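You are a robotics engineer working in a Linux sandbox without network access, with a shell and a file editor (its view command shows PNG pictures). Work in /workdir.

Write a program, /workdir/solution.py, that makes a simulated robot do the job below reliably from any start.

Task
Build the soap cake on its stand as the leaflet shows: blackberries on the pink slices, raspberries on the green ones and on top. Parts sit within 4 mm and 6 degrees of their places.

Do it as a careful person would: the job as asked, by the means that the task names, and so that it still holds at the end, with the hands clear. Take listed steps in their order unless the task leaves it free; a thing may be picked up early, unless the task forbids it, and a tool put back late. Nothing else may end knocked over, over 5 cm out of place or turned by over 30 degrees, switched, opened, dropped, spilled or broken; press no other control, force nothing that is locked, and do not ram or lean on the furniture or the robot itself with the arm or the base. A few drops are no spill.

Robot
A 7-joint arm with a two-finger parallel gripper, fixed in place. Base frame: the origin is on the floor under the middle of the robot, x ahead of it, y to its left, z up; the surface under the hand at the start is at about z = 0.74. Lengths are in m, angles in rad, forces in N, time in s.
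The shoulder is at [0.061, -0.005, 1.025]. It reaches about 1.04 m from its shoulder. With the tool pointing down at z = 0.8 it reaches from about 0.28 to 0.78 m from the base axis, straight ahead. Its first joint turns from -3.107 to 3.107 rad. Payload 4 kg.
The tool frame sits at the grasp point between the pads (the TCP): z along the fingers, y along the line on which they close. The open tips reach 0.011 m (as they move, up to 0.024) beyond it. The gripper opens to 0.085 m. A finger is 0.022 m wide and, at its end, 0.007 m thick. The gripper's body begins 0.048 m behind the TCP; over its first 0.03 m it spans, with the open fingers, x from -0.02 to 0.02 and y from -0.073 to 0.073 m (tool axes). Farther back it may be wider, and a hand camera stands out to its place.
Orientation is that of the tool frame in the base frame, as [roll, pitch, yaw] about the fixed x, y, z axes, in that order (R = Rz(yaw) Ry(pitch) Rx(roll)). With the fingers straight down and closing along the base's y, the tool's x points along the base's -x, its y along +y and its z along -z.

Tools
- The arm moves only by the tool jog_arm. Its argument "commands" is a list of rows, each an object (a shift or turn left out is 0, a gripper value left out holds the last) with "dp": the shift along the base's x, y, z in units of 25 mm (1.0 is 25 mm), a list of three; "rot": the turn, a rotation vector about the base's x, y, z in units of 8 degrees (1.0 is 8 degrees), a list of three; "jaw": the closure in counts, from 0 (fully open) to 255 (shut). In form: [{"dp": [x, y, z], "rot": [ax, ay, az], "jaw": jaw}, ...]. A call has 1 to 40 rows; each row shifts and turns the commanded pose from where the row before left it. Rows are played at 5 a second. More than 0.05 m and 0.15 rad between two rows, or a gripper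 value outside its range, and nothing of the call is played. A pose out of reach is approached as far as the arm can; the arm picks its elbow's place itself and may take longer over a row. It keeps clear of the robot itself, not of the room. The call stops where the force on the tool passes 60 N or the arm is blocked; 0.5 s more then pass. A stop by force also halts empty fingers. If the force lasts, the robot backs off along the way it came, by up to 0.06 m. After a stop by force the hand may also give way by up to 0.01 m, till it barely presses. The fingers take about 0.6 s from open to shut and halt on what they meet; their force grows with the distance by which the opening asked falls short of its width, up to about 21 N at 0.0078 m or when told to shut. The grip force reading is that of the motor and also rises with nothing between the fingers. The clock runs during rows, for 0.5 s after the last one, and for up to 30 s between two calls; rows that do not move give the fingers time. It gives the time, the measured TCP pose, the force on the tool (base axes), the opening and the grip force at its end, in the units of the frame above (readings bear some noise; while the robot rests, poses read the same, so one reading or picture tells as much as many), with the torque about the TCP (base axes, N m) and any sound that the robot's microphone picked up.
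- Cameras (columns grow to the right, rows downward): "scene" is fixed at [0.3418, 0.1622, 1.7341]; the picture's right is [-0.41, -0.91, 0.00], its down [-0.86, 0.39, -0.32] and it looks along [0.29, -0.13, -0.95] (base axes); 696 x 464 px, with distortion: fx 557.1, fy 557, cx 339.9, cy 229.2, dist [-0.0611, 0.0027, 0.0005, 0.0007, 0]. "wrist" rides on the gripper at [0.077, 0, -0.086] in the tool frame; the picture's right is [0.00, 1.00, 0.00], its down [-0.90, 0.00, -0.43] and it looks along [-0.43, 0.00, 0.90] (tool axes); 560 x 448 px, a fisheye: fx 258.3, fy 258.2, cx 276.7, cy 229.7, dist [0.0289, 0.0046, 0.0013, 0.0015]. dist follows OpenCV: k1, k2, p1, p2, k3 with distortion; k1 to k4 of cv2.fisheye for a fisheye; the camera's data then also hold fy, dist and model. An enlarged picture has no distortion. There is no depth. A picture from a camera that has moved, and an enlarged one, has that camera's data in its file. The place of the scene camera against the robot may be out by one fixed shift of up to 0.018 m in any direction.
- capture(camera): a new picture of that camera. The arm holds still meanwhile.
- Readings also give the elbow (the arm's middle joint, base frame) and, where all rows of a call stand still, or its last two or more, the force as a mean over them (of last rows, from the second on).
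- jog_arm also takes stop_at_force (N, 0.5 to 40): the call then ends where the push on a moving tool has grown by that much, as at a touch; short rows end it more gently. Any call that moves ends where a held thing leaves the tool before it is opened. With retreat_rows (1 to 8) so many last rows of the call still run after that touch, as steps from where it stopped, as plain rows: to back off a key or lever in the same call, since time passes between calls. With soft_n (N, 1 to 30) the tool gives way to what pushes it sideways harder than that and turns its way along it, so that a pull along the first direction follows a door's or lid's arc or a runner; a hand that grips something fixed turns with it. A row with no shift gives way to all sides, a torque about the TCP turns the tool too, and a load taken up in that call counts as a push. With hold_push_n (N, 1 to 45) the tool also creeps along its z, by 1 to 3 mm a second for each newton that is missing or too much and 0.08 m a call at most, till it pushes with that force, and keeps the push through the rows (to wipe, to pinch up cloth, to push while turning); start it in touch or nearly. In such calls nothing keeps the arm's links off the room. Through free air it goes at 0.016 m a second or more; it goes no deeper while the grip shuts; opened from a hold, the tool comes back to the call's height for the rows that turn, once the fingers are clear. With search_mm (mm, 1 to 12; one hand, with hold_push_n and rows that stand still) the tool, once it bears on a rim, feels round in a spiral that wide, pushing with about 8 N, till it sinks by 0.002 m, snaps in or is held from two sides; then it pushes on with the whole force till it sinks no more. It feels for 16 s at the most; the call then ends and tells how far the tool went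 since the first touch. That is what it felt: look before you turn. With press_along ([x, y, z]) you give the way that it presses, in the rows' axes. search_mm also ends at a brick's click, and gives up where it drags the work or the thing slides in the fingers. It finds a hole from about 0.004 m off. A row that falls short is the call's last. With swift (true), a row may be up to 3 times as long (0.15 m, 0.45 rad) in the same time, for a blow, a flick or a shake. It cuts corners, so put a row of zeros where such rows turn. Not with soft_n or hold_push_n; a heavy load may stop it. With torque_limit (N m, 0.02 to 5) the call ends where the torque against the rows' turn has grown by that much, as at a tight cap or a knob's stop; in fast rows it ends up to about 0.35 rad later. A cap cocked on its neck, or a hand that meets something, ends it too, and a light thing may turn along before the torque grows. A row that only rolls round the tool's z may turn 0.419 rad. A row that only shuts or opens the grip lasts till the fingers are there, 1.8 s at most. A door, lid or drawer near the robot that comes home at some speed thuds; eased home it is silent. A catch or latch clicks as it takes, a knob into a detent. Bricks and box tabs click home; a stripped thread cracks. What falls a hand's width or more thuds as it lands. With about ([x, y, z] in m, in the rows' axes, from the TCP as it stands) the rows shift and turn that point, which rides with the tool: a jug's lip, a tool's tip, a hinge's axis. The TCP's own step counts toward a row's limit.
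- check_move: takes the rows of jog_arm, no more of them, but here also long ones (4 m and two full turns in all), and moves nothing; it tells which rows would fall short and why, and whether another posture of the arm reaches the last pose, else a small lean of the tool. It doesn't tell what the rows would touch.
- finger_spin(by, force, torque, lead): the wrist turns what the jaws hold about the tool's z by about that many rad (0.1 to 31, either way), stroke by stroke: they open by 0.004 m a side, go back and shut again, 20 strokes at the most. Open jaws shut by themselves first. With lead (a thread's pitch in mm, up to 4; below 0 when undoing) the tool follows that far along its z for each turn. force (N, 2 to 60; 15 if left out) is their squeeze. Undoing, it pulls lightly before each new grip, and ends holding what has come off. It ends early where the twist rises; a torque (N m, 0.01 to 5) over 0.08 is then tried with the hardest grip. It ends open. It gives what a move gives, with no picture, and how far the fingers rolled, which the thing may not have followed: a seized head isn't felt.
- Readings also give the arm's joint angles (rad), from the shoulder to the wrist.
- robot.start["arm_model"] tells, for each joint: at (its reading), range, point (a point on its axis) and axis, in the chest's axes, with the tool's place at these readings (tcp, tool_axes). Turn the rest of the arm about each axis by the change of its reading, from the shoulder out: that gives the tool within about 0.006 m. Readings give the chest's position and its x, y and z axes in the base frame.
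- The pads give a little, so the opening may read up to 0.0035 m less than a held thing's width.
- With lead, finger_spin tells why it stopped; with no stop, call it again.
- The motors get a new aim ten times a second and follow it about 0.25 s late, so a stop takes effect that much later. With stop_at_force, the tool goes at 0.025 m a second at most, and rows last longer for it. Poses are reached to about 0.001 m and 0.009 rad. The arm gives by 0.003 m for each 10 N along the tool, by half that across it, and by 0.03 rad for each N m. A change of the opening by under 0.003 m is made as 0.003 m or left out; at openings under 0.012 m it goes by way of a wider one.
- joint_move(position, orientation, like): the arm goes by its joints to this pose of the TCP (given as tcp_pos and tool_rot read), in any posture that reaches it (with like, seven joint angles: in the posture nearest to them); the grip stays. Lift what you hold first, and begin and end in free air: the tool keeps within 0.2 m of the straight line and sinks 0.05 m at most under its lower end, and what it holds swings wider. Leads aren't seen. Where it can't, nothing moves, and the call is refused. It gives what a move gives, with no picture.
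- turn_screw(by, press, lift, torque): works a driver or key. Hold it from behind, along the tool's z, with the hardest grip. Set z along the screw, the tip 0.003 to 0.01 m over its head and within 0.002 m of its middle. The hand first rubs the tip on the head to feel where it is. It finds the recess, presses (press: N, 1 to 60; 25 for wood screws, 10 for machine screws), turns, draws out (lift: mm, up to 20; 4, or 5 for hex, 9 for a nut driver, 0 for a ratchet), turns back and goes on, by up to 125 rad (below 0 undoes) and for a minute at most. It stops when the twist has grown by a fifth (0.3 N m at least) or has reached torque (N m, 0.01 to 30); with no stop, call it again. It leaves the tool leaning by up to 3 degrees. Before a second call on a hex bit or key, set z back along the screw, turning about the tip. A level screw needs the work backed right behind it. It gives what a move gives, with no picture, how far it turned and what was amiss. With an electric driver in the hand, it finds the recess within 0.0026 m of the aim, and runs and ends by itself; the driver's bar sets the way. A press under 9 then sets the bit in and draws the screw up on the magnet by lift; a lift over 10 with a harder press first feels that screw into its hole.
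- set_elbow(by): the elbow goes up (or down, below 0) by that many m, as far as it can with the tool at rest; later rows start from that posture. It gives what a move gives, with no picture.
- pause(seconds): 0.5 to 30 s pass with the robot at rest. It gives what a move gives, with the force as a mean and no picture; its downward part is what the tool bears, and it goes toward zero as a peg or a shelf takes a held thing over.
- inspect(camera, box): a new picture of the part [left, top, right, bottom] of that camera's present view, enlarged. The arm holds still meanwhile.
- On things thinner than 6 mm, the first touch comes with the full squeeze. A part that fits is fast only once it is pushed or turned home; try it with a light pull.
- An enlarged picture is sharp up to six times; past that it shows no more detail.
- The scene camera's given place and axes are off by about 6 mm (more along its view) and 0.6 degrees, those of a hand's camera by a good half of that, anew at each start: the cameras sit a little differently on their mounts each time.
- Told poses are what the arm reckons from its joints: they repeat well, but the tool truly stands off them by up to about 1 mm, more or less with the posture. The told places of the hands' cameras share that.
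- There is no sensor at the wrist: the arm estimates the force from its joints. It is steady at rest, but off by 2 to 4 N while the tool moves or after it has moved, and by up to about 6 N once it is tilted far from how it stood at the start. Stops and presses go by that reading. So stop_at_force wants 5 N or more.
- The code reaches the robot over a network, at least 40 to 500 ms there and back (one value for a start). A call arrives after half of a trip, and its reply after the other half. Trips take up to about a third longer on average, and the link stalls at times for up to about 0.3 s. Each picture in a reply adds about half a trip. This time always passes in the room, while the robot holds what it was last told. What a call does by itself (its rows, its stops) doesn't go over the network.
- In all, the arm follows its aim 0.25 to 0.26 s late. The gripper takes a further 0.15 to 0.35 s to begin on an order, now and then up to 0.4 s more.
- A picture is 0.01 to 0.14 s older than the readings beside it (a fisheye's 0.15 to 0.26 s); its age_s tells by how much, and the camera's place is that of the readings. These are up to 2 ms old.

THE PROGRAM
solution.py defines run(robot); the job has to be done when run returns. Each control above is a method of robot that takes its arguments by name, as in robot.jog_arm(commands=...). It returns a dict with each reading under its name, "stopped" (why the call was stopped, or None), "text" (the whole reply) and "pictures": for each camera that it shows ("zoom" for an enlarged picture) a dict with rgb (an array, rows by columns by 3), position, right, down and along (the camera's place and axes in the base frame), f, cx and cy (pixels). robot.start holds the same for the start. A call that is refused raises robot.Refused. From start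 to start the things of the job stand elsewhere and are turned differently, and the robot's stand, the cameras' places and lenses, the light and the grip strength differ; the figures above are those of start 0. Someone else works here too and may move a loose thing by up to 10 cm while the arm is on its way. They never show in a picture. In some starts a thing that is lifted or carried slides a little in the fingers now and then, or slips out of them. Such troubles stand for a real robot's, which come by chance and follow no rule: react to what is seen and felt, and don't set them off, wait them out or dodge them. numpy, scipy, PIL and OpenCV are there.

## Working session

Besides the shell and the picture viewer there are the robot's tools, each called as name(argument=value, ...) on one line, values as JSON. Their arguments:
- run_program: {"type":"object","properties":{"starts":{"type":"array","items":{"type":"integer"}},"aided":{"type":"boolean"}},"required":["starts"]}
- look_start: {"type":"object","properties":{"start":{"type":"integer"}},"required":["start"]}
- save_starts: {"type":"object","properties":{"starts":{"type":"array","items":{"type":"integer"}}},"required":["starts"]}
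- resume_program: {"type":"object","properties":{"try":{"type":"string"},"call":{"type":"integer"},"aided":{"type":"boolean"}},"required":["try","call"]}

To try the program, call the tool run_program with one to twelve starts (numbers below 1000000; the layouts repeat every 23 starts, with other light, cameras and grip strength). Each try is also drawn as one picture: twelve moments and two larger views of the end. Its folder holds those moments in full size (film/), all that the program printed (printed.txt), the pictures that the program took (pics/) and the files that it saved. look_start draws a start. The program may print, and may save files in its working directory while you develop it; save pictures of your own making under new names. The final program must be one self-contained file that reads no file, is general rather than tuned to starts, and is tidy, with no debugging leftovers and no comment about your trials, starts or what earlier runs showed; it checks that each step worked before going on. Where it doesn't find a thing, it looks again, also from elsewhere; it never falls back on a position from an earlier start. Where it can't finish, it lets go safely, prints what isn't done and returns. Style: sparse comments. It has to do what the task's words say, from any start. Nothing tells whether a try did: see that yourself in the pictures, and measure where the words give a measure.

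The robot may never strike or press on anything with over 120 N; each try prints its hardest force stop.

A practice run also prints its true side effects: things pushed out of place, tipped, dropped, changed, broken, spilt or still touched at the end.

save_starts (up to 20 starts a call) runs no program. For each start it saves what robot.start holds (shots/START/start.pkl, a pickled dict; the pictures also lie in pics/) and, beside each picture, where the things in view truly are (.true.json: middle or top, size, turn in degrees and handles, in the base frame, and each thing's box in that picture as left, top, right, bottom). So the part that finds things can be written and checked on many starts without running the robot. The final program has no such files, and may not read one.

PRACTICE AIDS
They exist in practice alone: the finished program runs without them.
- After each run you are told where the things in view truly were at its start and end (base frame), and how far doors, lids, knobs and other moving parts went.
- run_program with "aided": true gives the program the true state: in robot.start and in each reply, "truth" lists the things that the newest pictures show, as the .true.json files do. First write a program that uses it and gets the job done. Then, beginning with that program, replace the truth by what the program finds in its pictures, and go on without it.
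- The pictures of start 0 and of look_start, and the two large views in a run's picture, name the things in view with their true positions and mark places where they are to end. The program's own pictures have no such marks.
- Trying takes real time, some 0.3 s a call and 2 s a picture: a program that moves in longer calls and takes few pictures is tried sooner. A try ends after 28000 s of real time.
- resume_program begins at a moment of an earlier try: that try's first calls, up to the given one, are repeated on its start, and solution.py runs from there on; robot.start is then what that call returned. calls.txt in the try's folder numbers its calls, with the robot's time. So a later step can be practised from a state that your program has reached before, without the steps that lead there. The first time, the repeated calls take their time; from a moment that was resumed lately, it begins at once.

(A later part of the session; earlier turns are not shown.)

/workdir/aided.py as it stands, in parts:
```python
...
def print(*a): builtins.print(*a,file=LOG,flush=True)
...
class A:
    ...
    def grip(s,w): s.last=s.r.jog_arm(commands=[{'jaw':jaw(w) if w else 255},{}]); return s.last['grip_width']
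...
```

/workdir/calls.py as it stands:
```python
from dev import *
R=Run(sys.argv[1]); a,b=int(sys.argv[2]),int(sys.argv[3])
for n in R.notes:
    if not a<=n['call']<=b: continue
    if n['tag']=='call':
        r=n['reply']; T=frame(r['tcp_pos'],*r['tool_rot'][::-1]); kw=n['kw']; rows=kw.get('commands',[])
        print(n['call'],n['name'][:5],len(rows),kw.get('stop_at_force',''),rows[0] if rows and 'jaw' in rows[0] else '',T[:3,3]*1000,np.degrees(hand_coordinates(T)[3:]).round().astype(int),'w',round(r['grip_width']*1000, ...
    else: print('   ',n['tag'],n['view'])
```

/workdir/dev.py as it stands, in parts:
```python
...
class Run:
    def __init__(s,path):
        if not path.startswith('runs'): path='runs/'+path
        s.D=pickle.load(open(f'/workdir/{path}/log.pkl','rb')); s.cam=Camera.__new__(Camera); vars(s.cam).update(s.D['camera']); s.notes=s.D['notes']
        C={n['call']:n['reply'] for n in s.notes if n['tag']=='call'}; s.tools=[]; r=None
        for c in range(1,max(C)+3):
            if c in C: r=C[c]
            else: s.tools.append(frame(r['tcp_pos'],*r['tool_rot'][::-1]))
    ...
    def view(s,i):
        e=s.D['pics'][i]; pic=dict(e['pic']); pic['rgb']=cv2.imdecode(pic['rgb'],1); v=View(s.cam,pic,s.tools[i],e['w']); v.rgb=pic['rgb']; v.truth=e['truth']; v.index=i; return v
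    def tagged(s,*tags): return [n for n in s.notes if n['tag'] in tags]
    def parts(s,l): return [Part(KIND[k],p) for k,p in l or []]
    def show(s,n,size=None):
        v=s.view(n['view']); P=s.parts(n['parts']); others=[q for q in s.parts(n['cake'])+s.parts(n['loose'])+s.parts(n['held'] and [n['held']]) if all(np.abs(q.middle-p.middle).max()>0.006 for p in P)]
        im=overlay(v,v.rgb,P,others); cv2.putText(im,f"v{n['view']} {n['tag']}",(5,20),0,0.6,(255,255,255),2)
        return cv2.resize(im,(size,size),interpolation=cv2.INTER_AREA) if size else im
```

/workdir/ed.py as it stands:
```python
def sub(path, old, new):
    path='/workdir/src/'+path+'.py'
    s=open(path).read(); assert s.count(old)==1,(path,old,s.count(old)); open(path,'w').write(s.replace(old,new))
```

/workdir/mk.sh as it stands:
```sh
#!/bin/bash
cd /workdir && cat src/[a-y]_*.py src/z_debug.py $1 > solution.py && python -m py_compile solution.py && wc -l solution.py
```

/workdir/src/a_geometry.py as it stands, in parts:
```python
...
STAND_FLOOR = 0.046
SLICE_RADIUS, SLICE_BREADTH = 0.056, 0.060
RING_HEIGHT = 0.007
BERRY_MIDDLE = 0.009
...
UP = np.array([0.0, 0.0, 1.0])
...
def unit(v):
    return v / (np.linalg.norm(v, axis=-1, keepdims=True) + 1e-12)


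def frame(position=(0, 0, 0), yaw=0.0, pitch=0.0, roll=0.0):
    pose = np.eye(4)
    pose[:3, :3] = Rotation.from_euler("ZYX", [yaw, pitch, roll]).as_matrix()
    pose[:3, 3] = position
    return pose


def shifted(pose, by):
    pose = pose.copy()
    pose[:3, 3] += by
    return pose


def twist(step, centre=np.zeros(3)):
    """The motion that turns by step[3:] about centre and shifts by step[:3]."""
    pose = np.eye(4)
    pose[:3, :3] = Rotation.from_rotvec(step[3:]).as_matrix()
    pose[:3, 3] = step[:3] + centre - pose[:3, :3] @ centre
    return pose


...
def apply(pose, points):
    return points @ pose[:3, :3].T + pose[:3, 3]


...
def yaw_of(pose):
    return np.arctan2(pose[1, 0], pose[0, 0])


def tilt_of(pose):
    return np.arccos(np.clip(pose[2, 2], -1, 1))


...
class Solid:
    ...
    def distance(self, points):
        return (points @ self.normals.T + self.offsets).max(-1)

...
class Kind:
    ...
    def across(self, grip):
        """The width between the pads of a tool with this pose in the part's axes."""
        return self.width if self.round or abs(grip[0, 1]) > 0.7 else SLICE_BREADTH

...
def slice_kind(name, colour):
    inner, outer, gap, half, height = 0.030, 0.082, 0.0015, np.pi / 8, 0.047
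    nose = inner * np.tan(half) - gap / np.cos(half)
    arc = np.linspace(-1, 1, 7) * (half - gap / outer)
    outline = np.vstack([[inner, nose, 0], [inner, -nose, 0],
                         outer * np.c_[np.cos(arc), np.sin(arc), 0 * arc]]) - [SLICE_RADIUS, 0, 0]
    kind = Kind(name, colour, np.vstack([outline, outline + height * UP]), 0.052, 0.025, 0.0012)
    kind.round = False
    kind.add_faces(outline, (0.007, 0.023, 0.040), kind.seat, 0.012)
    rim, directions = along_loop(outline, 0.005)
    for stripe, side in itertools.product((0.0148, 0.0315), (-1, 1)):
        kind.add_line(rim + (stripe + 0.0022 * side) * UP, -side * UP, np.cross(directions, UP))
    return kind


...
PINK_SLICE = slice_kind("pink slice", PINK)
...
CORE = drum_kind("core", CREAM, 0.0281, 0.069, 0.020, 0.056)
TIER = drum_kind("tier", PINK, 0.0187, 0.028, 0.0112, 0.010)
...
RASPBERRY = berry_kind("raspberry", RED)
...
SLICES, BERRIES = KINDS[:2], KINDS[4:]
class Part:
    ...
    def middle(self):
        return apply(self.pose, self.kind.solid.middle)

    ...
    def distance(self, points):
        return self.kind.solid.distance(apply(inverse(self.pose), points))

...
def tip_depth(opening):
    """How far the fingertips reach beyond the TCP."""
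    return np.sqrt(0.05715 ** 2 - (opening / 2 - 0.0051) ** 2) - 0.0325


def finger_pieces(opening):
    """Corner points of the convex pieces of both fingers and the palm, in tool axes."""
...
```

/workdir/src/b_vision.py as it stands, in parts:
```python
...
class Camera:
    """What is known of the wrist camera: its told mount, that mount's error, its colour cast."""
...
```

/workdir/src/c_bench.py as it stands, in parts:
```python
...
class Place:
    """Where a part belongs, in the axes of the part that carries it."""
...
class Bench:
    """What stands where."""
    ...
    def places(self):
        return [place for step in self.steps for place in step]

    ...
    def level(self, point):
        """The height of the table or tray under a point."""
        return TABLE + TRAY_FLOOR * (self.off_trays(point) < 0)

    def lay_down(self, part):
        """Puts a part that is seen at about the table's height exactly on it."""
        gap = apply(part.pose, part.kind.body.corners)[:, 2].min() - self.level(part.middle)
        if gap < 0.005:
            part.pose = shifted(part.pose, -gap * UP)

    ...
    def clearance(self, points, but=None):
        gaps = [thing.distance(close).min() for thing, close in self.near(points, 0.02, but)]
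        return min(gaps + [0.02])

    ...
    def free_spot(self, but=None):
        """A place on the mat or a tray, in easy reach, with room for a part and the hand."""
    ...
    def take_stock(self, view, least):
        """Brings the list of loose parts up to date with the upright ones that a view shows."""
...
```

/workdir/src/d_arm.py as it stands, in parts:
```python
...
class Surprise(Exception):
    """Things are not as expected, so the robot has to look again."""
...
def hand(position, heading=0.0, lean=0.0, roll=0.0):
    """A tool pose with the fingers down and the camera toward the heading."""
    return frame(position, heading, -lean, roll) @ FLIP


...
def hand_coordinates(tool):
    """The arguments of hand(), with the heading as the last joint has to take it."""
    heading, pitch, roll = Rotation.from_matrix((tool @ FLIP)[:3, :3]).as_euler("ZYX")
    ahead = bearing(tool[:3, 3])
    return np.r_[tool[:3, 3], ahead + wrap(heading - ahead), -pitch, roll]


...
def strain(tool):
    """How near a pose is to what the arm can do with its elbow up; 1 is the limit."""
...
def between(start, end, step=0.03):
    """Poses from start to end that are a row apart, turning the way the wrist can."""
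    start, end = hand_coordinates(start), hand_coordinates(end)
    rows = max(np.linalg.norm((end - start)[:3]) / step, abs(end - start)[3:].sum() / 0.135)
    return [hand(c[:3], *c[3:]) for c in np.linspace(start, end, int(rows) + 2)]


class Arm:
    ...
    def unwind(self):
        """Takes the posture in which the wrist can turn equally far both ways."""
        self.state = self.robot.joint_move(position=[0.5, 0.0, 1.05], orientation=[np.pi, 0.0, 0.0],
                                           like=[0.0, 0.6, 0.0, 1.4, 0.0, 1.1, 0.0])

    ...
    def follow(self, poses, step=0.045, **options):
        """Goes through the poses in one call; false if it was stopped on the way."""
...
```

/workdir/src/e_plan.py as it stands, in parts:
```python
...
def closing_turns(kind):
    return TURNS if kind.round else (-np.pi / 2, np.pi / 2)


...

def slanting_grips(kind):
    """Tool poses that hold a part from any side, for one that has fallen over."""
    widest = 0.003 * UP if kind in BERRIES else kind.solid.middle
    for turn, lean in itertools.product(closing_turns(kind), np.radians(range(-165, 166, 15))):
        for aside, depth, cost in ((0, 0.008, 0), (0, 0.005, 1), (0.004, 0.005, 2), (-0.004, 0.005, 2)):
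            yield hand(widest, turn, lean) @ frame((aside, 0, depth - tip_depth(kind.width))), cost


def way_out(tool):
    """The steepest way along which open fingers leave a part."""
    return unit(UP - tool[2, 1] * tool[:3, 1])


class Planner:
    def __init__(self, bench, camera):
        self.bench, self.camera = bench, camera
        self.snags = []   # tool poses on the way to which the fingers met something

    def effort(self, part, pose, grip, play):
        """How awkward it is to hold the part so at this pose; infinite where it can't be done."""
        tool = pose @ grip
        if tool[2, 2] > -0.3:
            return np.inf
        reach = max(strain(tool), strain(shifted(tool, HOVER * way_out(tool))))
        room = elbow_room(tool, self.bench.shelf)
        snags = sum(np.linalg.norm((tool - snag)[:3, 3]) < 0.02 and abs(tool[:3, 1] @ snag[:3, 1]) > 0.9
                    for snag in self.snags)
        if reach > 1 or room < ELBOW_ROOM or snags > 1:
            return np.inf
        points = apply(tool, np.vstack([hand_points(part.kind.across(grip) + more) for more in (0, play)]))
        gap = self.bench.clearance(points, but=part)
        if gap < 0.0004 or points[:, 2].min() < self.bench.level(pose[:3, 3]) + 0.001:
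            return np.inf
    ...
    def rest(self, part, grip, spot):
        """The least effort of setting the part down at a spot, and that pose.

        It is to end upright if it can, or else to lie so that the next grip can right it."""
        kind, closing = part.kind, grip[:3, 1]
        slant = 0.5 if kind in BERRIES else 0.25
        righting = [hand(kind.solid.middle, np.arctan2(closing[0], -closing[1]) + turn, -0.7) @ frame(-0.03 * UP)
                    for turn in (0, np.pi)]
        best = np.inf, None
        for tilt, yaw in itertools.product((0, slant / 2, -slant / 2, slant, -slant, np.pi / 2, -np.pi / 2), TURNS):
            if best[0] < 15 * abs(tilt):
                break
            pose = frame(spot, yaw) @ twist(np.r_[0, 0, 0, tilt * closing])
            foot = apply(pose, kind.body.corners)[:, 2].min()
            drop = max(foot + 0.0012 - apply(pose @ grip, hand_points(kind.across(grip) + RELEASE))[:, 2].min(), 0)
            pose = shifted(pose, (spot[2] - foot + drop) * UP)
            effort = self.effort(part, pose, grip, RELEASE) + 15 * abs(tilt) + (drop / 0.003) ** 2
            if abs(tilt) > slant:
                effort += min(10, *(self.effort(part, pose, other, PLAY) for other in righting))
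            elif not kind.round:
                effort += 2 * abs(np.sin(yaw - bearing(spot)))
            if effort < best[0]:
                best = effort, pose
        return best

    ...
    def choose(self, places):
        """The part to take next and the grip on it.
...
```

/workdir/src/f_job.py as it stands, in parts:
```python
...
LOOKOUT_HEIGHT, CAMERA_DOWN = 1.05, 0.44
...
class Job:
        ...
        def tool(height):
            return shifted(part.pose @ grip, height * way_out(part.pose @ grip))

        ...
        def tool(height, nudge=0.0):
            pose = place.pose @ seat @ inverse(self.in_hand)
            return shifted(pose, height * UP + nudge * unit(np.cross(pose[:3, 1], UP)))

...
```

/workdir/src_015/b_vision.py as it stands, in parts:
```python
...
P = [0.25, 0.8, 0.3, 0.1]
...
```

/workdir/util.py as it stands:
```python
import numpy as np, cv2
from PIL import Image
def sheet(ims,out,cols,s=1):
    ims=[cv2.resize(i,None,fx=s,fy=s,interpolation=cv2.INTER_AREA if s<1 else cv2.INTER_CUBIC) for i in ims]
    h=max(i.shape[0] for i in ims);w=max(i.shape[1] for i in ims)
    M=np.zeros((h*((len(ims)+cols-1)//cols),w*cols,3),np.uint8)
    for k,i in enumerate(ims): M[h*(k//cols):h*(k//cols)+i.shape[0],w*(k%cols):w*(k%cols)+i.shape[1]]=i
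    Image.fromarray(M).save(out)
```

```bash
cd /workdir && python calls.py 025_start2 137 158 | cut -c1-120 | head -30; python - <<'E'
from dev import *
ims=[]
R=Run('025_start2'); N=[n for n in R.tagged('sight','locate') if 105<n['call']<158]; ims+=[R.show(n,320) for n in N[:3]+N[-2:]]
R=Run('025_start7'); N=[n for n in R.tagged('sight','locate') if 215<n['call']<260]; ims+=[R.show(n,320) for n in N[:5]]
cv2.imwrite('v.png',np.vstack([np.hstack(ims[:5]),np.hstack(ims[5:10])])[...,::-1])
E
```

```text
    locate 37
138 jog_a 2  {'jaw': 107} [438.3 129.2 837.8] [89  0  0] w 49.2 el [ 452 -146  996] [1.2, 0.2, 0.2] 
139 set_e 0   [438.3 129.2 837.8] [89  0  0] w 49.2 el [ 452 -146  996] [1.1, 0.2, 0.2] 
140 jog_a 17   [424.1 133.8 838.8] [16 30 10] w 49.2 el [ 398 -250 1044] [1.2, -0.6, -0.7] 
141 set_e 0   [424.6 134.2 838.4] [16 30 10] w 49.2 el [ 330 -235 1246] [-0.1, -1.1, -1.9] 
142 jog_a 17   [426. 135. 839.] [12 32 10] w 49.2 el [ 353 -230 1220] [0.6, -2.2, -1.4] 
    sight 40
144 jog_a 9 7  [426.8 135.5 839.2] [11 32 10] w 49.2 el [ 354 -227 1221] [0.4, -2.0, -1.6] 
    sight 41
146 jog_a 16 7  [428.2 135.8 838.3] [11 32  9] w 49.2 el [ 359 -222 1221] [-0.5, -1.8, -1.6] 
    sight 42
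148 jog_a 16 7  [429.4 136.2 838.5] [10 32 10] w 49.2 el [ 362 -219 1218] [0.6, -1.4, -1.1] 
149 jog_a 16 7  [430.2 136.9 837.7] [ 9 32  9] w 49.2 el [ 366 -217 1213] [1.3, -1.6, -0.5] 
150 jog_a 16 7  [430.8 137.  837.8] [ 9 32  9] w 49.2 el [ 368 -214 1214] [1.6, -1.6, -0.2] 
151 jog_a 16 7  [431.7 138.1 836.7] [ 9 32  9] w 49.2 el [ 373 -210 1211] [0.7, -1.8, -0.8] 
152 jog_a 16 7  [432.8 137.8 835.7] [ 8 33  9] w 49.2 el [ 377 -206 1208] [1.2, -0.6, -0.6] 
153 jog_a 16 7  [434. 139. 835.] [ 7 33  9] w 49.2 el [ 384 -198 1205] [1.1, -0.1, -1.2] 
154 jog_a 15 7  [434.9 139.8 834.8] [ 6 33  9] w 49.2 el [ 389 -193 1201] [1.3, -0.6, 0.1] 
155 jog_a 15 7  [436.1 140.2 833.7] [ 6 33  8] w 49.2 el [ 392 -187 1202] [1.8, -1.5, 0.0] 
156 jog_a 2  {'jaw': 255} [436.  140.1 833.6] [ 5 33  8] w 0.0 el [ 395 -187 1197] [1.1, -0.5, -0.9] 
    bad grip None
157 jog_a 2  {'jaw': 107} [436.  140.1 833.6] [ 5 33  8] w 49.7 el [ 394 -187 1198] [1.3, -0.5, -1.0] 
158 jog_a 8   [436.6 140.1 833.7] [ 4 34  8] w 49.7 el [ 397 -183 1198] [1.2, -0.6, -2.0] 
    surprise None
```

View /workdir/v.png

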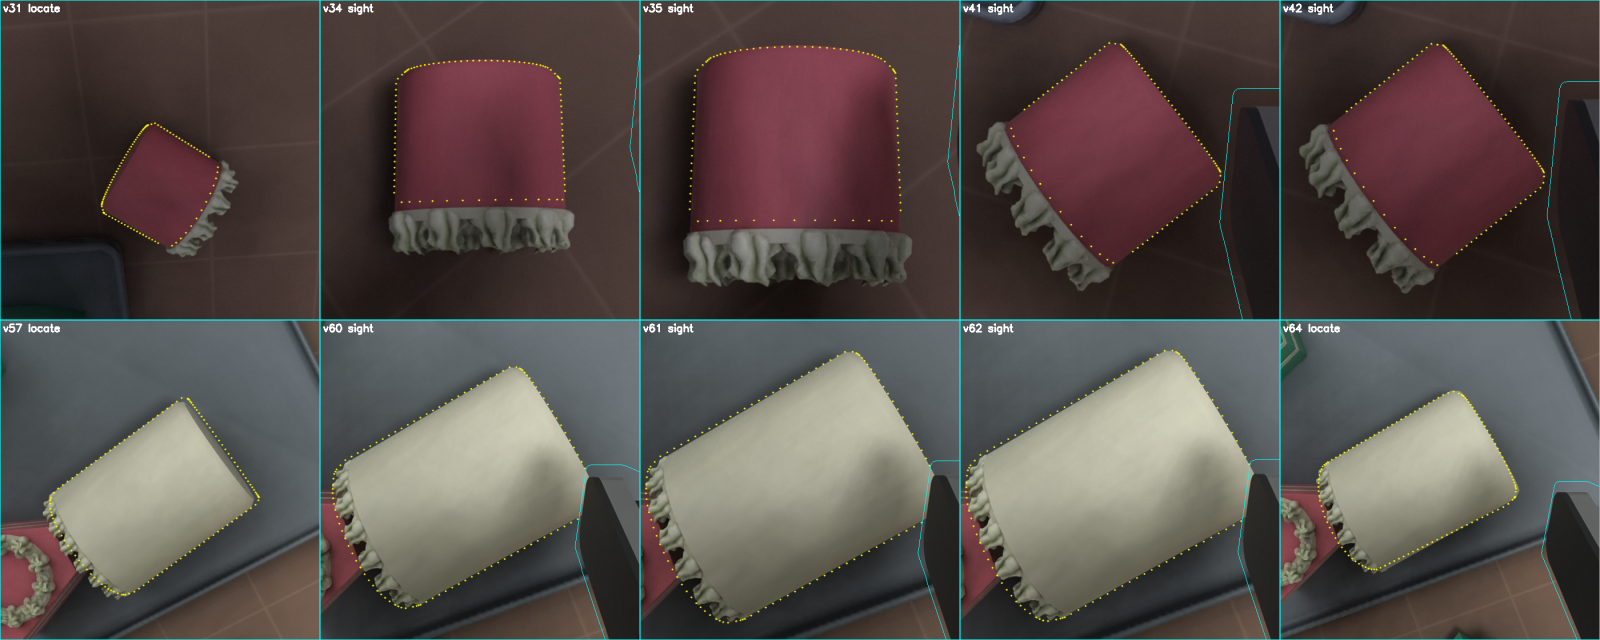

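```bash
cd /workdir && cat > calls2.py <<'E'
from dev import *
R=Run(sys.argv[1]); a,b=map(int,sys.argv[2:4])
for n in R.tagged('call'):
    if a<=n['call']<=b and 'jaw' not in n['kw'].get('commands',[{}])[0]:
        r=n['reply']; t=frame(r['tcp_pos'],*r['tool_rot'][::-1]); c=hand_coordinates(t)
        J=[v for k,v in r.items() if 'joint' in k][0]
        print(n['call'],n['name'][:5],len(n['kw'].get('commands',[])),(c[:3]*1000).round().astype(int),np.degrees(c[3:]).round().astype(int),'J',np.round(J,2).tolist(),'el',(np.array(r['elbow'])*1000).astype(int),'s%.2f'%strain(t))
E
python calls2.py 025_start2 100 142; echo; python calls2.py 025_start7 208 228; python - <<'E'
import pickle
d=pickle.load(open('/workdir/shots/0/start.pkl','rb')); m=d['arm_model']
print(m.keys() if isinstance(m,dict) else m); 
for j in m['joints']: print(j)
print({k:v for k,v in m.items() if k!='joints'}); print([k for k in d])
E
```

```text
101 jog_a 11 [421 141 944] [-53  11   0] J [0.4, 0.29, -0.16, 1.9, 0.29, 0.96, -1.64] el [ 173   41 1428] s0.55
102 jog_a 10 [438 156 838] [-94   0   0] J [0.36, 0.52, -0.04, 1.93, 0.02, 0.69, -2.05] el [ 256   69 1390] s0.70
104 jog_a 10 [428 143 839] [-33   0   0] J [0.14, 0.52, -0.31, 1.97, 0.24, 0.69, -1.19] el [ 267   25 1389] s0.58
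105 set_e 0 [429 143 839] [-33   0   0] J [0.36, 0.5, -0.01, 1.97, 0.01, 0.67, -0.96] el [ 250   66 1394] s0.58
106 jog_a 10 [421 132 838] [20  0  0] J [0.15, 0.5, -0.27, 2.0, 0.21, 0.66, -0.2] el [ 258   25 1395] s0.60
108 jog_a 10 [436 129 838] [82  0  0] J [-0.06, 0.57, -0.56, 1.96, 0.45, 0.73, 0.67] el [ 285  -20 1379] s0.58
109 set_e 0 [436 130 838] [81  0  0] J [0.01, 0.55, -0.45, 1.96, 0.36, 0.71, 0.74] el [ 278   -4 1385] s0.58
110 jog_a 10 [449 127 838] [135   0   0] J [-0.16, 0.64, -0.7, 1.91, 0.57, 0.8, 1.49] el [ 303  -47 1365] s0.70
113 set_e 0 [449 127 838] [135   0   0] J [0.27, 0.52, -0.05, 1.93, 0.05, 0.69, 1.99] el [ 263   52 1390] s0.70
114 jog_a 17 [441 144 840] [53 23 -8] J [0.04, 0.42, -0.3, 2.34, -0.78, -0.02, 1.39] el [ 230    1 1409] s1.25
115 jog_a 17 [435 161 842] [-24  44 -17] J [0.69, 0.76, -0.4, 2.02, -1.96, -1.2, 0.65] el [ 285  177 1331] s0.82
117 jog_a 8 [432 154 808] [-23  44 -17] J [0.69, 0.83, -0.39, 2.06, -1.88, -1.16, 0.54] el [ 302  192 1309] s0.86
119 jog_a 9 [428 148 776] [-24  44 -16] J [0.71, 0.91, -0.36, 2.09, -1.8, -1.12, 0.43] el [ 314  211 1285] s0.90
120 jog_a 3 [436 160 843] [-23  44 -17] J [0.68, 0.75, -0.4, 2.03, -1.95, -1.19, 0.65] el [ 285  175 1334] s0.82
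121 set_e 0 [436 160 843] [-23  44 -17] J [0.75, 0.73, -0.3, 2.04, -1.98, -1.13, 0.67] el [ 269  187 1338] s0.82
122 jog_a 14 [ 401  140 1050] [ 0 25  0] J [0.35, -0.1, -0.21, 2.04, -2.86, -0.84, 2.43] el [  22  -20 1443] s0.37
125 jog_a 11 [423 149 943] [-53  11   0] J [0.38, 0.31, -0.2, 1.87, -2.84, -0.97, 1.47] el [ 180   42 1426] s0.55
126 jog_a 10 [438 156 839] [-94   0   0] J [0.14, 0.55, -0.36, 1.92, -2.85, -0.72, 0.83] el [ 277   23 1383] s0.70
128 set_e 0 [438 156 839] [-94   0   0] J [0.29, 0.52, -0.15, 1.93, -3.02, -0.7, 0.99] el [ 262   54 1389] s0.70
129 jog_a 10 [430 144 838] [-33   0   0] J [-0.12, 0.62, -0.7, 1.96, -2.57, -0.77, 1.65] el [ 297  -36 1369] s0.58
130 set_e 0 [429 143 838] [-33   0   0] J [0.1, 0.53, -0.36, 1.97, -2.86, -0.69, 1.92] el [ 271   16 1388] s0.59
131 jog_a 10 [423 132 838] [20  0  0] J [-0.16, 0.61, -0.74, 1.99, -2.55, -0.76, 2.56] el [ 292  -46 1372] s0.60
133 set_e 0 [423 132 838] [20  0  0] J [0.27, 0.48, -0.11, 2.01, -3.05, -0.65, 3.05] el [ 250   46 1396] s0.61
134 jog_a 10 [439 130 839] [81  0  0] J [-0.45, 1.29, -1.66, 1.94, -1.87, -1.54, 3.06] el [ 416 -185 1149] s0.57
135 set_e 0 [438 130 839] [81  0  0] J [-0.44, 1.28, -1.65, 1.93, -1.87, -1.55, 3.06] el [ 417 -183 1151] s0.57
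136 jog_a 10 [438 129 837] [89  0  0] J [-0.32, 1.66, -2.06, 1.95, -1.67, -2.05, 3.06] el [ 453 -146  994] s0.59
139 set_e 0 [438 129 838] [89  0  0] J [-0.32, 1.65, -2.06, 1.95, -1.67, -2.05, 3.06] el [ 452 -146  996] s0.59
140 jog_a 17 [424 134 839] [16 30 10] J [-0.6, 1.54, -1.89, 2.5, -1.31, -1.57, 1.59] el [ 398 -250 1044] s1.36
141 set_e 0 [425 134 838] [16 30 10] J [-0.69, 1.03, -1.44, 2.5, -1.18, -0.91, 1.4] el [ 330 -235 1246] s1.36
142 jog_a 17 [426 135 839] [12 32 10] J [-0.64, 1.1, -1.49, 2.53, -1.14, -1.08, 1.27] el [ 353 -230 1220] s1.43

208 set_e 0 [ 469  202 1051] [ 0 25  0] J [1.78, 0.54, 1.73, 1.84, 2.57, -0.98, -3.06] el [  28  218 1383] s0.33
209 jog_a 10 [ 491  219 1002] [-27  18   0] J [1.22, 1.43, 2.38, 1.63, 1.8, -2.05, -3.06] el [ 218  387 1080] s0.44
210 set_e 0 [ 491  219 1002] [-27  17   0] J [1.22, 1.43, 2.38, 1.63, 1.8, -2.05, -3.06] el [ 218  385 1081] s0.44
211 jog_a 13 [ 491  219 1002] [-27  17   0] J [1.22, 1.43, 2.38, 1.64, 1.8, -2.05, -3.06] el [ 217  386 1080] s0.43
213 set_e 0 [ 491  219 1002] [-27  17   0] J [1.22, 1.43, 2.38, 1.64, 1.8, -2.05, -3.06] el [ 217  386 1080] s0.43
214 jog_a 15 [530 246 858] [27  0  0] J [1.14, 1.3, 1.69, 1.5, 1.84, -1.7, -2.28] el [ 241  365 1132] s0.21
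216 set_e 0 [530 246 858] [27  0  0] J [0.82, 0.75, 0.59, 1.48, 2.69, -1.04, -2.79] el [ 262  208 1329] s0.22
217 jog_a 10 [537 244 858] [89  0  0] J [0.76, 0.75, 0.5, 1.46, 2.76, -1.03, -1.77] el [ 273  193 1332] s0.37
218 set_e 0 [537 245 859] [89  0  0] J [0.71, 0.73, 0.4, 1.46, 2.84, -1.01, -1.83] el [ 278  179 1336] s0.37
219 jog_a 10 [543 245 859] [142   0   0] J [0.74, 0.75, 0.47, 1.44, 2.77, -1.04, -0.84] el [ 279  189 1330] s0.69
222 set_e 0 [543 245 860] [142   0   0] J [0.68, 0.74, 0.36, 1.44, 2.85, -1.02, -0.91] el [ 286  174 1334] s0.69
223 jog_a 15 [535 249 856] [62 15  4] J [0.78, 0.72, 0.7, 1.66, 2.28, -0.96, -1.75] el [ 264  192 1338] s0.49
224 set_e 0 [535 250 856] [63 15  4] J [0.6, 0.66, 0.39, 1.65, 2.49, -0.84, -1.91] el [ 279  142 1355] s0.49
225 jog_a 14 [526 251 853] [-23  30  10] J [1.49, 0.96, 1.3, 2.0, 1.86, -0.59, -3.05] el [  98  347 1259] s0.88
226 set_e 0 [527 252 853] [-23  30  10] J [1.49, 0.96, 1.3, 2.0, 1.86, -0.59, -3.06] el [  98  347 1259] s0.87
227 jog_a 14 [526 253 853] [-26  30  10] J [1.54, 1.39, 1.75, 1.98, 1.62, -1.14, -3.06] el [  83  414 1095] s0.83
dict_keys(['at', 'range', 'point', 'axis', 'slides', 'tcp', 'tool_axes'])Traceback (most recent call last):
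  File "<stdin>", line 4, in <module>
KeyError: 'joints'
```

```bash
cd /workdir && python - <<'E'
from dev import *
R=Run('025_start2'); print(list(R.tagged('call')[5]['reply']))
# how near do the normal runs come to the wrist's straight position; how far do legs fall short
for run in sorted(glob.glob('runs/02[014]*')):
    R=Run(run); C=R.tagged('call'); J=np.array([[v for k,v in n['reply'].items() if 'joint' in k][0] for n in C])
    short=[]
    for a,b in zip(C,C[1:]):
        if b['name']=='jog_arm' and not b['reply']['stopped']:
            dp=sum(np.array(c.get('dp',[0,0,0])) for c in b['kw']['commands'])*0.025
            Rr=Rotation.identity()
            for c in b['kw']['commands']: Rr=Rotation.from_rotvec(np.array(c.get('rot',[0,0,0]))*np.radians(8))*Rr
            ta,tb=(frame(n['reply']['tcp_pos'],*n['reply']['tool_rot'][::-1]) for n in (a,b))
            short.append((np.linalg.norm(ta[:3,3]+dp-tb[:3,3]),(Rr*Rotation.from_matrix(ta[:3,:3]@tb[:3,:3].T)).magnitude()))
    s=np.array(short); print(run[5:],'J5 max %.2f J6 min %.2f J7 max %.2f'%(abs(J[:,4]).max(),J[:,5].min(),abs(J[:,6]).max()),'short %.4f %.3f'%tuple(s.max(0)))
E
```

```text
['stopped', 'time_s', 'tcp_pos', 'tool_rot', 'force', 'mean force', 'wrist_torque', 'grip_width', 'gripper_force', 'joint angles', 'elbow', "joints allow a turn about the tool's z of", 'chest position', 'chest axes']
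020_start3 J5 max 0.58 J6 min 0.23 J7 max 2.24 short 0.0018 0.011
020_start5 J5 max 0.56 J6 min 0.20 J7 max 2.37 short 0.0022 0.012
020_start6 J5 max 0.55 J6 min 0.23 J7 max 2.27 short 0.0022 0.013
020_start7 J5 max 0.76 J6 min 0.16 J7 max 1.98 short 0.0019 0.011
020_start8 J5 max 0.55 J6 min 0.27 J7 max 2.25 short 0.0024 0.013
020_start9 J5 max 0.64 J6 min 0.23 J7 max 2.18 short 0.0025 0.012
021_start0 J5 max 0.59 J6 min 0.17 J7 max 2.03 short 0.0028 0.011
021_start1 J5 max 0.54 J6 min 0.18 J7 max 1.62 short 0.0013 0.012
021_start10 J5 max 0.54 J6 min 0.17 J7 max 2.06 short 0.0019 0.014
021_start11 J5 max 0.56 J6 min 0.21 J7 max 2.22 short 0.0015 0.011
021_start2 J5 max 0.56 J6 min 0.21 J7 max 2.30 short 0.0022 0.011
021_start4 J5 max 0.59 J6 min 0.17 J7 max 2.14 short 0.0025 0.011
024_start1 J5 max 0.69 J6 min 0.16 J7 max 2.25 short 0.0018 0.012
024_start5 J5 max 0.56 J6 min 0.21 J7 max 2.29 short 0.0019 0.011
```

```bash
cd /workdir && python - <<'E'
from dev import *
for run in sorted(glob.glob('runs/02[04]*')):
    R=Run(run); C=R.tagged('call'); print(run[5:],[(n['call'],n['reply']['joint angles'][5]) for n in C if n['reply']['joint angles'][5]<0.45][:8])
print(R.tagged('call')[5]['reply']["joints allow a turn about the tool's z of"])
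E
python calls2.py 024_start1 11 24
```

```text
020_start3 [(20, 0.229)]
020_start5 [(20, 0.195)]
020_start6 [(18, 0.227)]
020_start7 [(18, 0.159), (428, 0.447)]
020_start8 [(18, 0.267)]
020_start9 [(18, 0.227)]
024_start1 [(18, 0.164)]
024_start5 [(20, 0.209)]
[3.491, -3.665]
11 jog_a 12 [ 460 -250 1050] [-32  25   0] J [-0.57, 0.11, -0.02, 1.83, 0.01, 0.76, -0.0] el [  96  -30 1443] s0.47
13 jog_a 17 [574  46 950] [5 0 0] J [-0.08, 0.59, -0.27, 1.39, 0.16, 1.19, -0.13] el [ 290  -23 1376] s0.03
15 jog_a 18 [563  45 912] [-92   0   0] J [0.17, 0.58, 0.14, 1.5, -0.09, 1.06, -1.62] el [ 289   34 1374] s0.59
17 jog_a 11 [534  42 898] [-38  14   0] J [0.22, 0.46, 0.02, 1.82, 0.27, 0.72, -1.05] el [ 242   35 1403] s0.52
18 jog_a 10 [511  40 881] [ 5 26  0] J [-0.07, 0.36, -0.19, 2.19, 0.47, 0.16, -0.47] el [ 205  -14 1419] s1.21
20 jog_a 10 [564  44 894] [ 5 -6  0] J [-0.06, 0.7, -0.26, 1.39, 0.18, 1.19, -0.14] el [ 327  -22 1349] s0.03
22 jog_a 19 [563  43 913] [102   0   0] J [-0.32, 0.69, -0.69, 1.48, 0.46, 1.14, 1.34] el [ 309  -89 1351] s0.59
```

```bash
cd /workdir && cat > e1.py <<'E'
from ed import sub
sub('d_arm','''    roll = np.arctan2(axis @ tool[:3, 0], -axis @ tool[:3, 1])
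    return max((span - 0.6) / 0.108, (0.45 - span) / 0.15, abs(bend - 1.15) / 0.83, abs(roll) / 2.9)
''','''    swing = np.arccos(unit(axis) @ unit(np.cross(UP, wrist)))
    roll = np.arctan2(axis @ tool[:3, 0], -axis @ tool[:3, 1])
    return max((span - 0.6) / 0.108, (0.45 - span) / 0.15, abs(bend - 1.15) / 0.83, swing / 1.5, abs(roll) / 2.9)
''')
sub('d_arm','''class Arm:
''','''def route(start, end):
    """The direct way, or one with the fingers down where the wrist would fold on that."""
    first, last = (hand(c[:3], c[3]) for c in map(hand_coordinates, (start, end)))
    direct = between(start, end)
    detour = between(start, first) + between(first, last) + between(last, end)
    return detour if max(map(strain, direct)) > max(1, *map(strain, detour)) else direct


class Arm:
''')
sub('d_arm','''        """Takes the posture in which the wrist can turn equally far both ways."""
''','''        """Rises and takes the posture in which the wrist can turn equally far both ways."""
        if self.pose[2, 3] < 1.0:
            self.follow([shifted(self.pose, (1.05 - self.pose[2, 3]) * UP)] * 2)
''')
sub('d_arm','''    def raise_elbow(self):''','''    def astray(self, pose):
        """Whether the arm has fallen short of a pose or has its wrist bent the wrong way."""
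        return np.linalg.norm(self.pose - pose) > 0.05 or self.state["joint angles"][5] < 0

    def raise_elbow(self):''')
sub('f_job','''        path = between(self.arm.pose, goal)
''','''        path = route(self.arm.pose, goal)
''')
sub('f_job','''the arm was {self.arm.state['stopped']}")
''','''the arm was {self.arm.state['stopped']}")
            if self.arm.astray(leg[-1]):
                self.arm.snags.append(goal)
                self.arm.unwind()
                raise Surprise("the arm could not follow")
''')
sub('d_arm','''        self.camera = Camera(robot.start["pictures"]["wrist"], self.pose)
''','''        self.camera = Camera(robot.start["pictures"]["wrist"], self.pose)
        self.snags = []   # tool poses that were aimed at in vain
''')
sub('e_plan','''    def __init__(self, bench, camera):
        self.bench, self.camera = bench, camera
        self.snags = []   # tool poses on the way to which the fingers met something
''','''    def __init__(self, bench, arm):
        self.bench, self.camera, self.snags = bench, arm.camera, arm.snags
''')
sub('e_plan','''np.linalg.norm((tool - snag)[:3, 3]) < 0.02 and''','''np.linalg.norm((tool - snag)[:2, 3]) < 0.03 and''')
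sub('f_job','''self.planner.snags.append(tool(0))''','''arm.snags.append(tool(0))''')
sub('f_job','''Planner(self.bench, camera)''','''Planner(self.bench, self.arm)''')
sub('f_job','''(0.2, 0, CAMERA_DOWN),''','''(0.2, 0, 0.28),''')
sub('e_plan','''    widest = 0.003 * UP if kind in BERRIES else kind.solid.middle
    for turn, lean in itertools.product(closing_turns(kind), np.radians(range(-165, 166, 15))):
        for aside, depth, cost in ((0, 0.008, 0), (0, 0.005, 1), (0.004, 0.005, 2), (-0.004, 0.005, 2)):
            yield hand(widest, turn, lean) @ frame((aside, 0, depth - tip_depth(kind.width))), cost
''','''    widest = 0.003 * UP if kind in BERRIES else kind.solid.middle
    holds = [(0, 0.008, 0), (0, 0.005, 1), (0.004, 0.005, 2), (-0.004, 0.005, 2)]
    for turn, lean in itertools.product(closing_turns(kind), np.radians(range(-165, 166, 15))):
        for aside, depth, cost in holds + [(0, 0.001, 3), (0, -0.003, 4)] * (not kind.round):
            yield hand(widest, turn, lean) @ frame((aside, 0, depth - tip_depth(kind.width))), cost
        if not kind.round and abs(np.sin(lean)) > 0.5:
            corner = CORNERS + 0.003, 0, widest[2]
            for side in (-0.011, 0.011):
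                yield hand(corner, turn + np.pi / 2, lean) @ frame((side, 0, -tip_depth(SLICE_BREADTH))), 5


def lying_turns(kind, closing):
    """Turns that lay a part on a side from which a grip along the same line can raise it."""
    if kind.round:
        return [twist(np.r_[0, 0, 0, side * np.pi / 2 * closing]) for side in (1, -1)]
    if abs(closing[0]) > 0.7:
        return [frame(pitch=-np.pi / 8, roll=side * np.pi / 2) for side in (1, -1)]
    return [frame(pitch=np.pi / 2)]
''')
sub('e_plan','''            yield frame((0.019, 0, 0), np.pi / 2) @ grip''','''            yield frame((CORNERS, 0, 0), np.pi / 2) @ grip''')
sub('e_plan','''TURNS = np''','''CORNERS = 0.020   # how far a slice's outer corners lie behind its middle
TURNS = np''')
sub('e_plan','''        best = np.inf, None
        for tilt, yaw in itertools.product((0, slant / 2, -slant / 2, slant, -slant, np.pi / 2, -np.pi / 2), TURNS):
            if best[0] < 15 * abs(tilt):
                break
            pose = frame(spot, yaw) @ twist(np.r_[0, 0, 0, tilt * closing])
''','''        turns = [twist(np.r_[0, 0, 0, share * slant * closing]) for share in (0, 0.5, -0.5, 1, -1)]
        best = np.inf, None
        for turn, yaw in itertools.product(turns + lying_turns(kind, closing), TURNS):
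            tilt, pose = tilt_of(turn), frame(spot, yaw) @ turn
            if best[0] < 15 * tilt:
                break
''')
sub('e_plan','''+ 15 * abs(tilt) + (drop / 0.003) ** 2
            if abs(tilt) > slant:''','''+ 15 * tilt + (drop / 0.003) ** 2
            if tilt > 1:''')
E
python e1.py; cat > t34.py <<'E'
from dev import *
import types,collections
run=sys.argv[1]; R=Run(run); V=[R.view(i) for i in range(5)]
bench=Bench(R.parts(R.tagged('calibrated')[0]['parts'])[0],V)
for v in V: bench.take_stock(v,0.6)
stock=bench.loose; P=Planner(bench,types.SimpleNamespace(camera=R.cam,snags=[])); rng=np.random.default_rng(1)
cases={'flank':(PINK_SLICE,frame(pitch=-np.pi/8,roll=np.pi/2)),'back':(PINK_SLICE,frame(pitch=np.pi/2)),'slice top':(PINK_SLICE,frame(roll=np.pi)),'tier':(TIER,frame(pitch=np.pi/2)),'tier top':(TIER,frame(pitch=np.pi)),'core':(CORE,frame(pitch=np.pi/2)),'berry':(RASPBERRY,frame(pitch=np.radians(104)))}
for name in sys.argv[3:] or cases:
    kind,turn=cases[name]; res=[]; t0=time.time()
    for k in range(int(sys.argv[2])):
        others=[p for p in stock if p.kind is not kind and (rng.random()<0.6 or p.kind is CORE)]
        while True:
            xy=np.r_[rng.uniform(0.42,0.72),rng.uniform(-0.25,0.33),0.74]; part=Part(kind,frame(xy,rng.uniform(0,6.3))@turn); bench.loose=others
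            part.pose=shifted(part.pose,(bench.level(xy)-apply(part.pose,kind.body.corners)[:,2].min())*UP)
            if bench.clearance(part.corners)>0.003 and np.linalg.norm(part.middle[:2]-bench.stand.middle[:2])>0.125 and min(o.distance(part.middle) for o in others)>0.02: break
        bench.loose=others+[part]; start=part.middle; out=''
        for step in range(6):
            try: p,grip=P.choose([Place(kind,bench.places[0].base,frame((0.056,0,STAND_FLOOR)))]) if not setattr(bench,'parts_for',lambda place:[part]) else None
            except Stuck: out+='X'; break
            bench.loose.remove(p); e,pose=P.rest(p,grip,bench.free_spot()); bench.loose.append(p)
            if pose is None: out+='N'; break
            p.pose=pose if tilt_of(pose)>0.7 else frame(pose[:3,3],yaw_of(pose)); bench.lay_down(p)
            out+='n' if p is not part else 'U' if tilt_of(pose)<0.7 else 'l'
            if out[-1]=='U': break
        res.append(out+('' if out[-1]=='U' else str((start[:2]*100).round().astype(int))))
    print(name,dict(collections.Counter(res)),'%.0fs'%(time.time()-t0),flush=True)
E
python t34.py 024_start1 16 flank back "slice top" tier > o1.txt & python t34.py 024_start1 16 "tier top" core berry > o2.txt; wait; cat o1.txt o2.txt
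```

```text
flank {'nU': 1, 'lU': 6, 'U': 6, 'nX[66 20]': 1, 'X[64 14]': 1, 'nX[69  0]': 1} 36s
back {'nlU': 1, 'U': 8, 'lU': 5, 'nX[54 17]': 1, 'nnlU': 1} 22s
slice top {'lnX[46 14]': 1, 'lU': 8, 'X[49 -6]': 1, 'X[72  5]': 1, 'X[71  6]': 1, 'llU': 1, 'X[69 13]': 1, 'X[66 13]': 1, 'X[71 -8]': 1} 42s
tier {'lU': 4, 'U': 12} 104s
tier top {'lU': 16} 230s
core {'lU': 3, 'U': 12, 'X[53 -9]': 1} 99s
berry {'U': 12, 'lU': 4} 44s
```

```bash
cd /workdir && cat > e1.py <<'E'
from ed import sub
sub('a_geometry','''        return self.width if self.round or abs(grip[0, 1]) > 0.7 else SLICE_BREADTH''','''        return self.width if self.round else SLICE_SIZE[abs(grip[:3, 1]).argmax()]''')
sub('a_geometry','''SLICE_RADIUS, SLICE_BREADTH = 0.056, 0.060
''','''SLICE_RADIUS, SLICE_SIZE = 0.056, (0.052, 0.060, 0.054)
''')
sub('a_geometry','''outline + height * UP]), 0.052, 0.025''','''outline + height * UP]), SLICE_SIZE[0], 0.025''')
s=open('src/e_plan.py').read()
a=s.index('def slanting_grips'); b=s.index('def way_out')
s=s[:a]+'''def slanting_grips(kind):
    """Tool poses that hold a part from any side, for one that has fallen over."""
    widest = 0.003 * UP if kind in BERRIES else kind.solid.middle
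    leans = np.radians(range(-180, 180, 15))
    holds = [(0, 0.008, 0), (0, 0.005, 1), (0.004, 0.005, 2), (-0.004, 0.005, 2)]
    holds += [] if kind.round else [(0, 0.001, 3), (0, -0.003, 4)]
    for turn, lean, (aside, depth, cost) in itertools.product(closing_turns(kind), leans, holds):
        yield hand(widest, turn, lean) @ frame((aside, 0, depth - tip_depth(kind.width))), cost
    if not kind.round:
        corners = widest + (CORNERS + 0.003, 0, 0)
        for turn, lean, aside in itertools.product((0, np.pi), leans, (-0.011, 0.011)):
            if aside * np.sin(lean) > 0.004:
                yield hand(corners, turn, lean) @ frame((aside, 0, -tip_depth(SLICE_SIZE[1]))), 5
            end_on = hand(widest, lean, 0, np.copysign(np.pi / 2, aside))
            yield end_on @ frame((0, 0, 0.004 - tip_depth(SLICE_SIZE[2]))), 8


def resting_turns(kind, closing):
    """Ways to set a part down, the most upright first, each with the grips that then raise it."""
    slant = 0.5 if kind in BERRIES else 0.25
    for share in (0, 0.5, -0.5, 1, -1):
        yield twist(np.r_[0, 0, 0, share * slant * closing]), []
    heading = np.arctan2(closing[0], -closing[1])
    lying = [(twist(np.r_[0, 0, 0, side * np.pi / 2 * closing]), heading) for side in (1, -1)]
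    if not kind.round:
        lying = [(frame(pitch=-np.pi / 8, roll=side * np.pi / 2), np.pi / 2) for side in (1, -1)]
        lying.append((frame(pitch=np.pi / 2), 0))
    for turn, heading in lying:
        yield turn, [hand(kind.solid.middle, heading + k * np.pi, -0.7) @ frame(-0.03 * UP) for k in (0, 1)]


'''+s[b:]
a=s.index('        kind, closing = part.kind, grip[:3, 1]'); b=s.index('            tilt, pose = tilt_of(turn)')
s=s[:a]+'''        kind, best = part.kind, (np.inf, None)
        for (turn, righting), yaw in itertools.product(resting_turns(kind, grip[:3, 1]), TURNS):
'''+s[b:]
s=s.replace('if best[0] < 15 * tilt:','if best[0] < 15 * tilt - 0.01:').replace('if tilt > 1:','if righting:')
s=s.replace('''        for turn, lean, aside in itertools.product((0, np.pi), leans, (-0.011, 0.011)):
            if aside * np.sin(lean) > 0.004:
                yield hand(corners, turn, lean) @ frame((aside, 0, -tip_depth(SLICE_SIZE[1]))), 5
            end_on = hand(widest, lean, 0, np.copysign(np.pi / 2, aside))
''','''        for turn, lean in itertools.product((0, np.pi), leans):
            if abs(np.sin(lean)) > 0.4:
                aside = np.copysign(0.011, -np.sin(2 * lean))
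                yield hand(corners, turn, lean) @ frame((aside, 0, -tip_depth(SLICE_SIZE[1]))), 5
            end_on = hand(widest, lean, 0, turn - np.pi / 2)
''')
open('src/e_plan.py','w').write(s)
E
python e1.py; python - <<'E'
from dev import *
# on its back: the lowest pad corner must be the one placed at the slice's corners
pose=frame(pitch=np.pi/2)
for g,c in slanting_grips(PINK_SLICE):
    t=pose@g
    if c==5 and t[2,2]<-0.3: print(int(np.degrees(np.arccos(-t[2,2]))),round((apply(t,finger_pieces(0.06)[0])[:,2].min()+0.026)*1000,1),end='; ')
E
python t34.py 024_start1 16 flank back > o1.txt & python t34.py 024_start1 16 "slice top" > o2.txt; wait; cat o1.txt o2.txt
```

```text
59 3.0; 44 3.0; 29 3.0; 14 3.0; 0 3.0; 15 3.0; 29 3.0; 45 3.0; 60 3.0; 60 3.0; 45 3.0; 29 3.0; 15 3.0; 0 3.0; 14 3.0; 29 3.0; 44 3.0; 59 3.0; flank {'lU': 8, 'U': 7, 'nlU': 1} 64s
back {'lU': 8, 'U': 8} 27s
slice top {'lU': 9, 'llU': 2, 'X[60 24]': 1, 'X[ 57 -13]': 1, 'X[67 -2]': 1, 'X[71  2]': 1, 'X[69  5]': 1} 71s
```

```bash
cd /workdir && cat > e1.py <<'E'
from ed import sub
sub('e_plan','''        lying.append((frame(pitch=np.pi / 2), 0))''','''        lying += [(frame(pitch=pitch), 0) for pitch in (np.pi / 2, np.pi)]''')
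E
python e1.py; python t34.py 024_start1 12 "slice top"; ./mk.sh x3.py
```

```text
slice top {'lU': 7, 'llU': 4, 'X[67 -2]': 1} 69s
1948 solution.py
```

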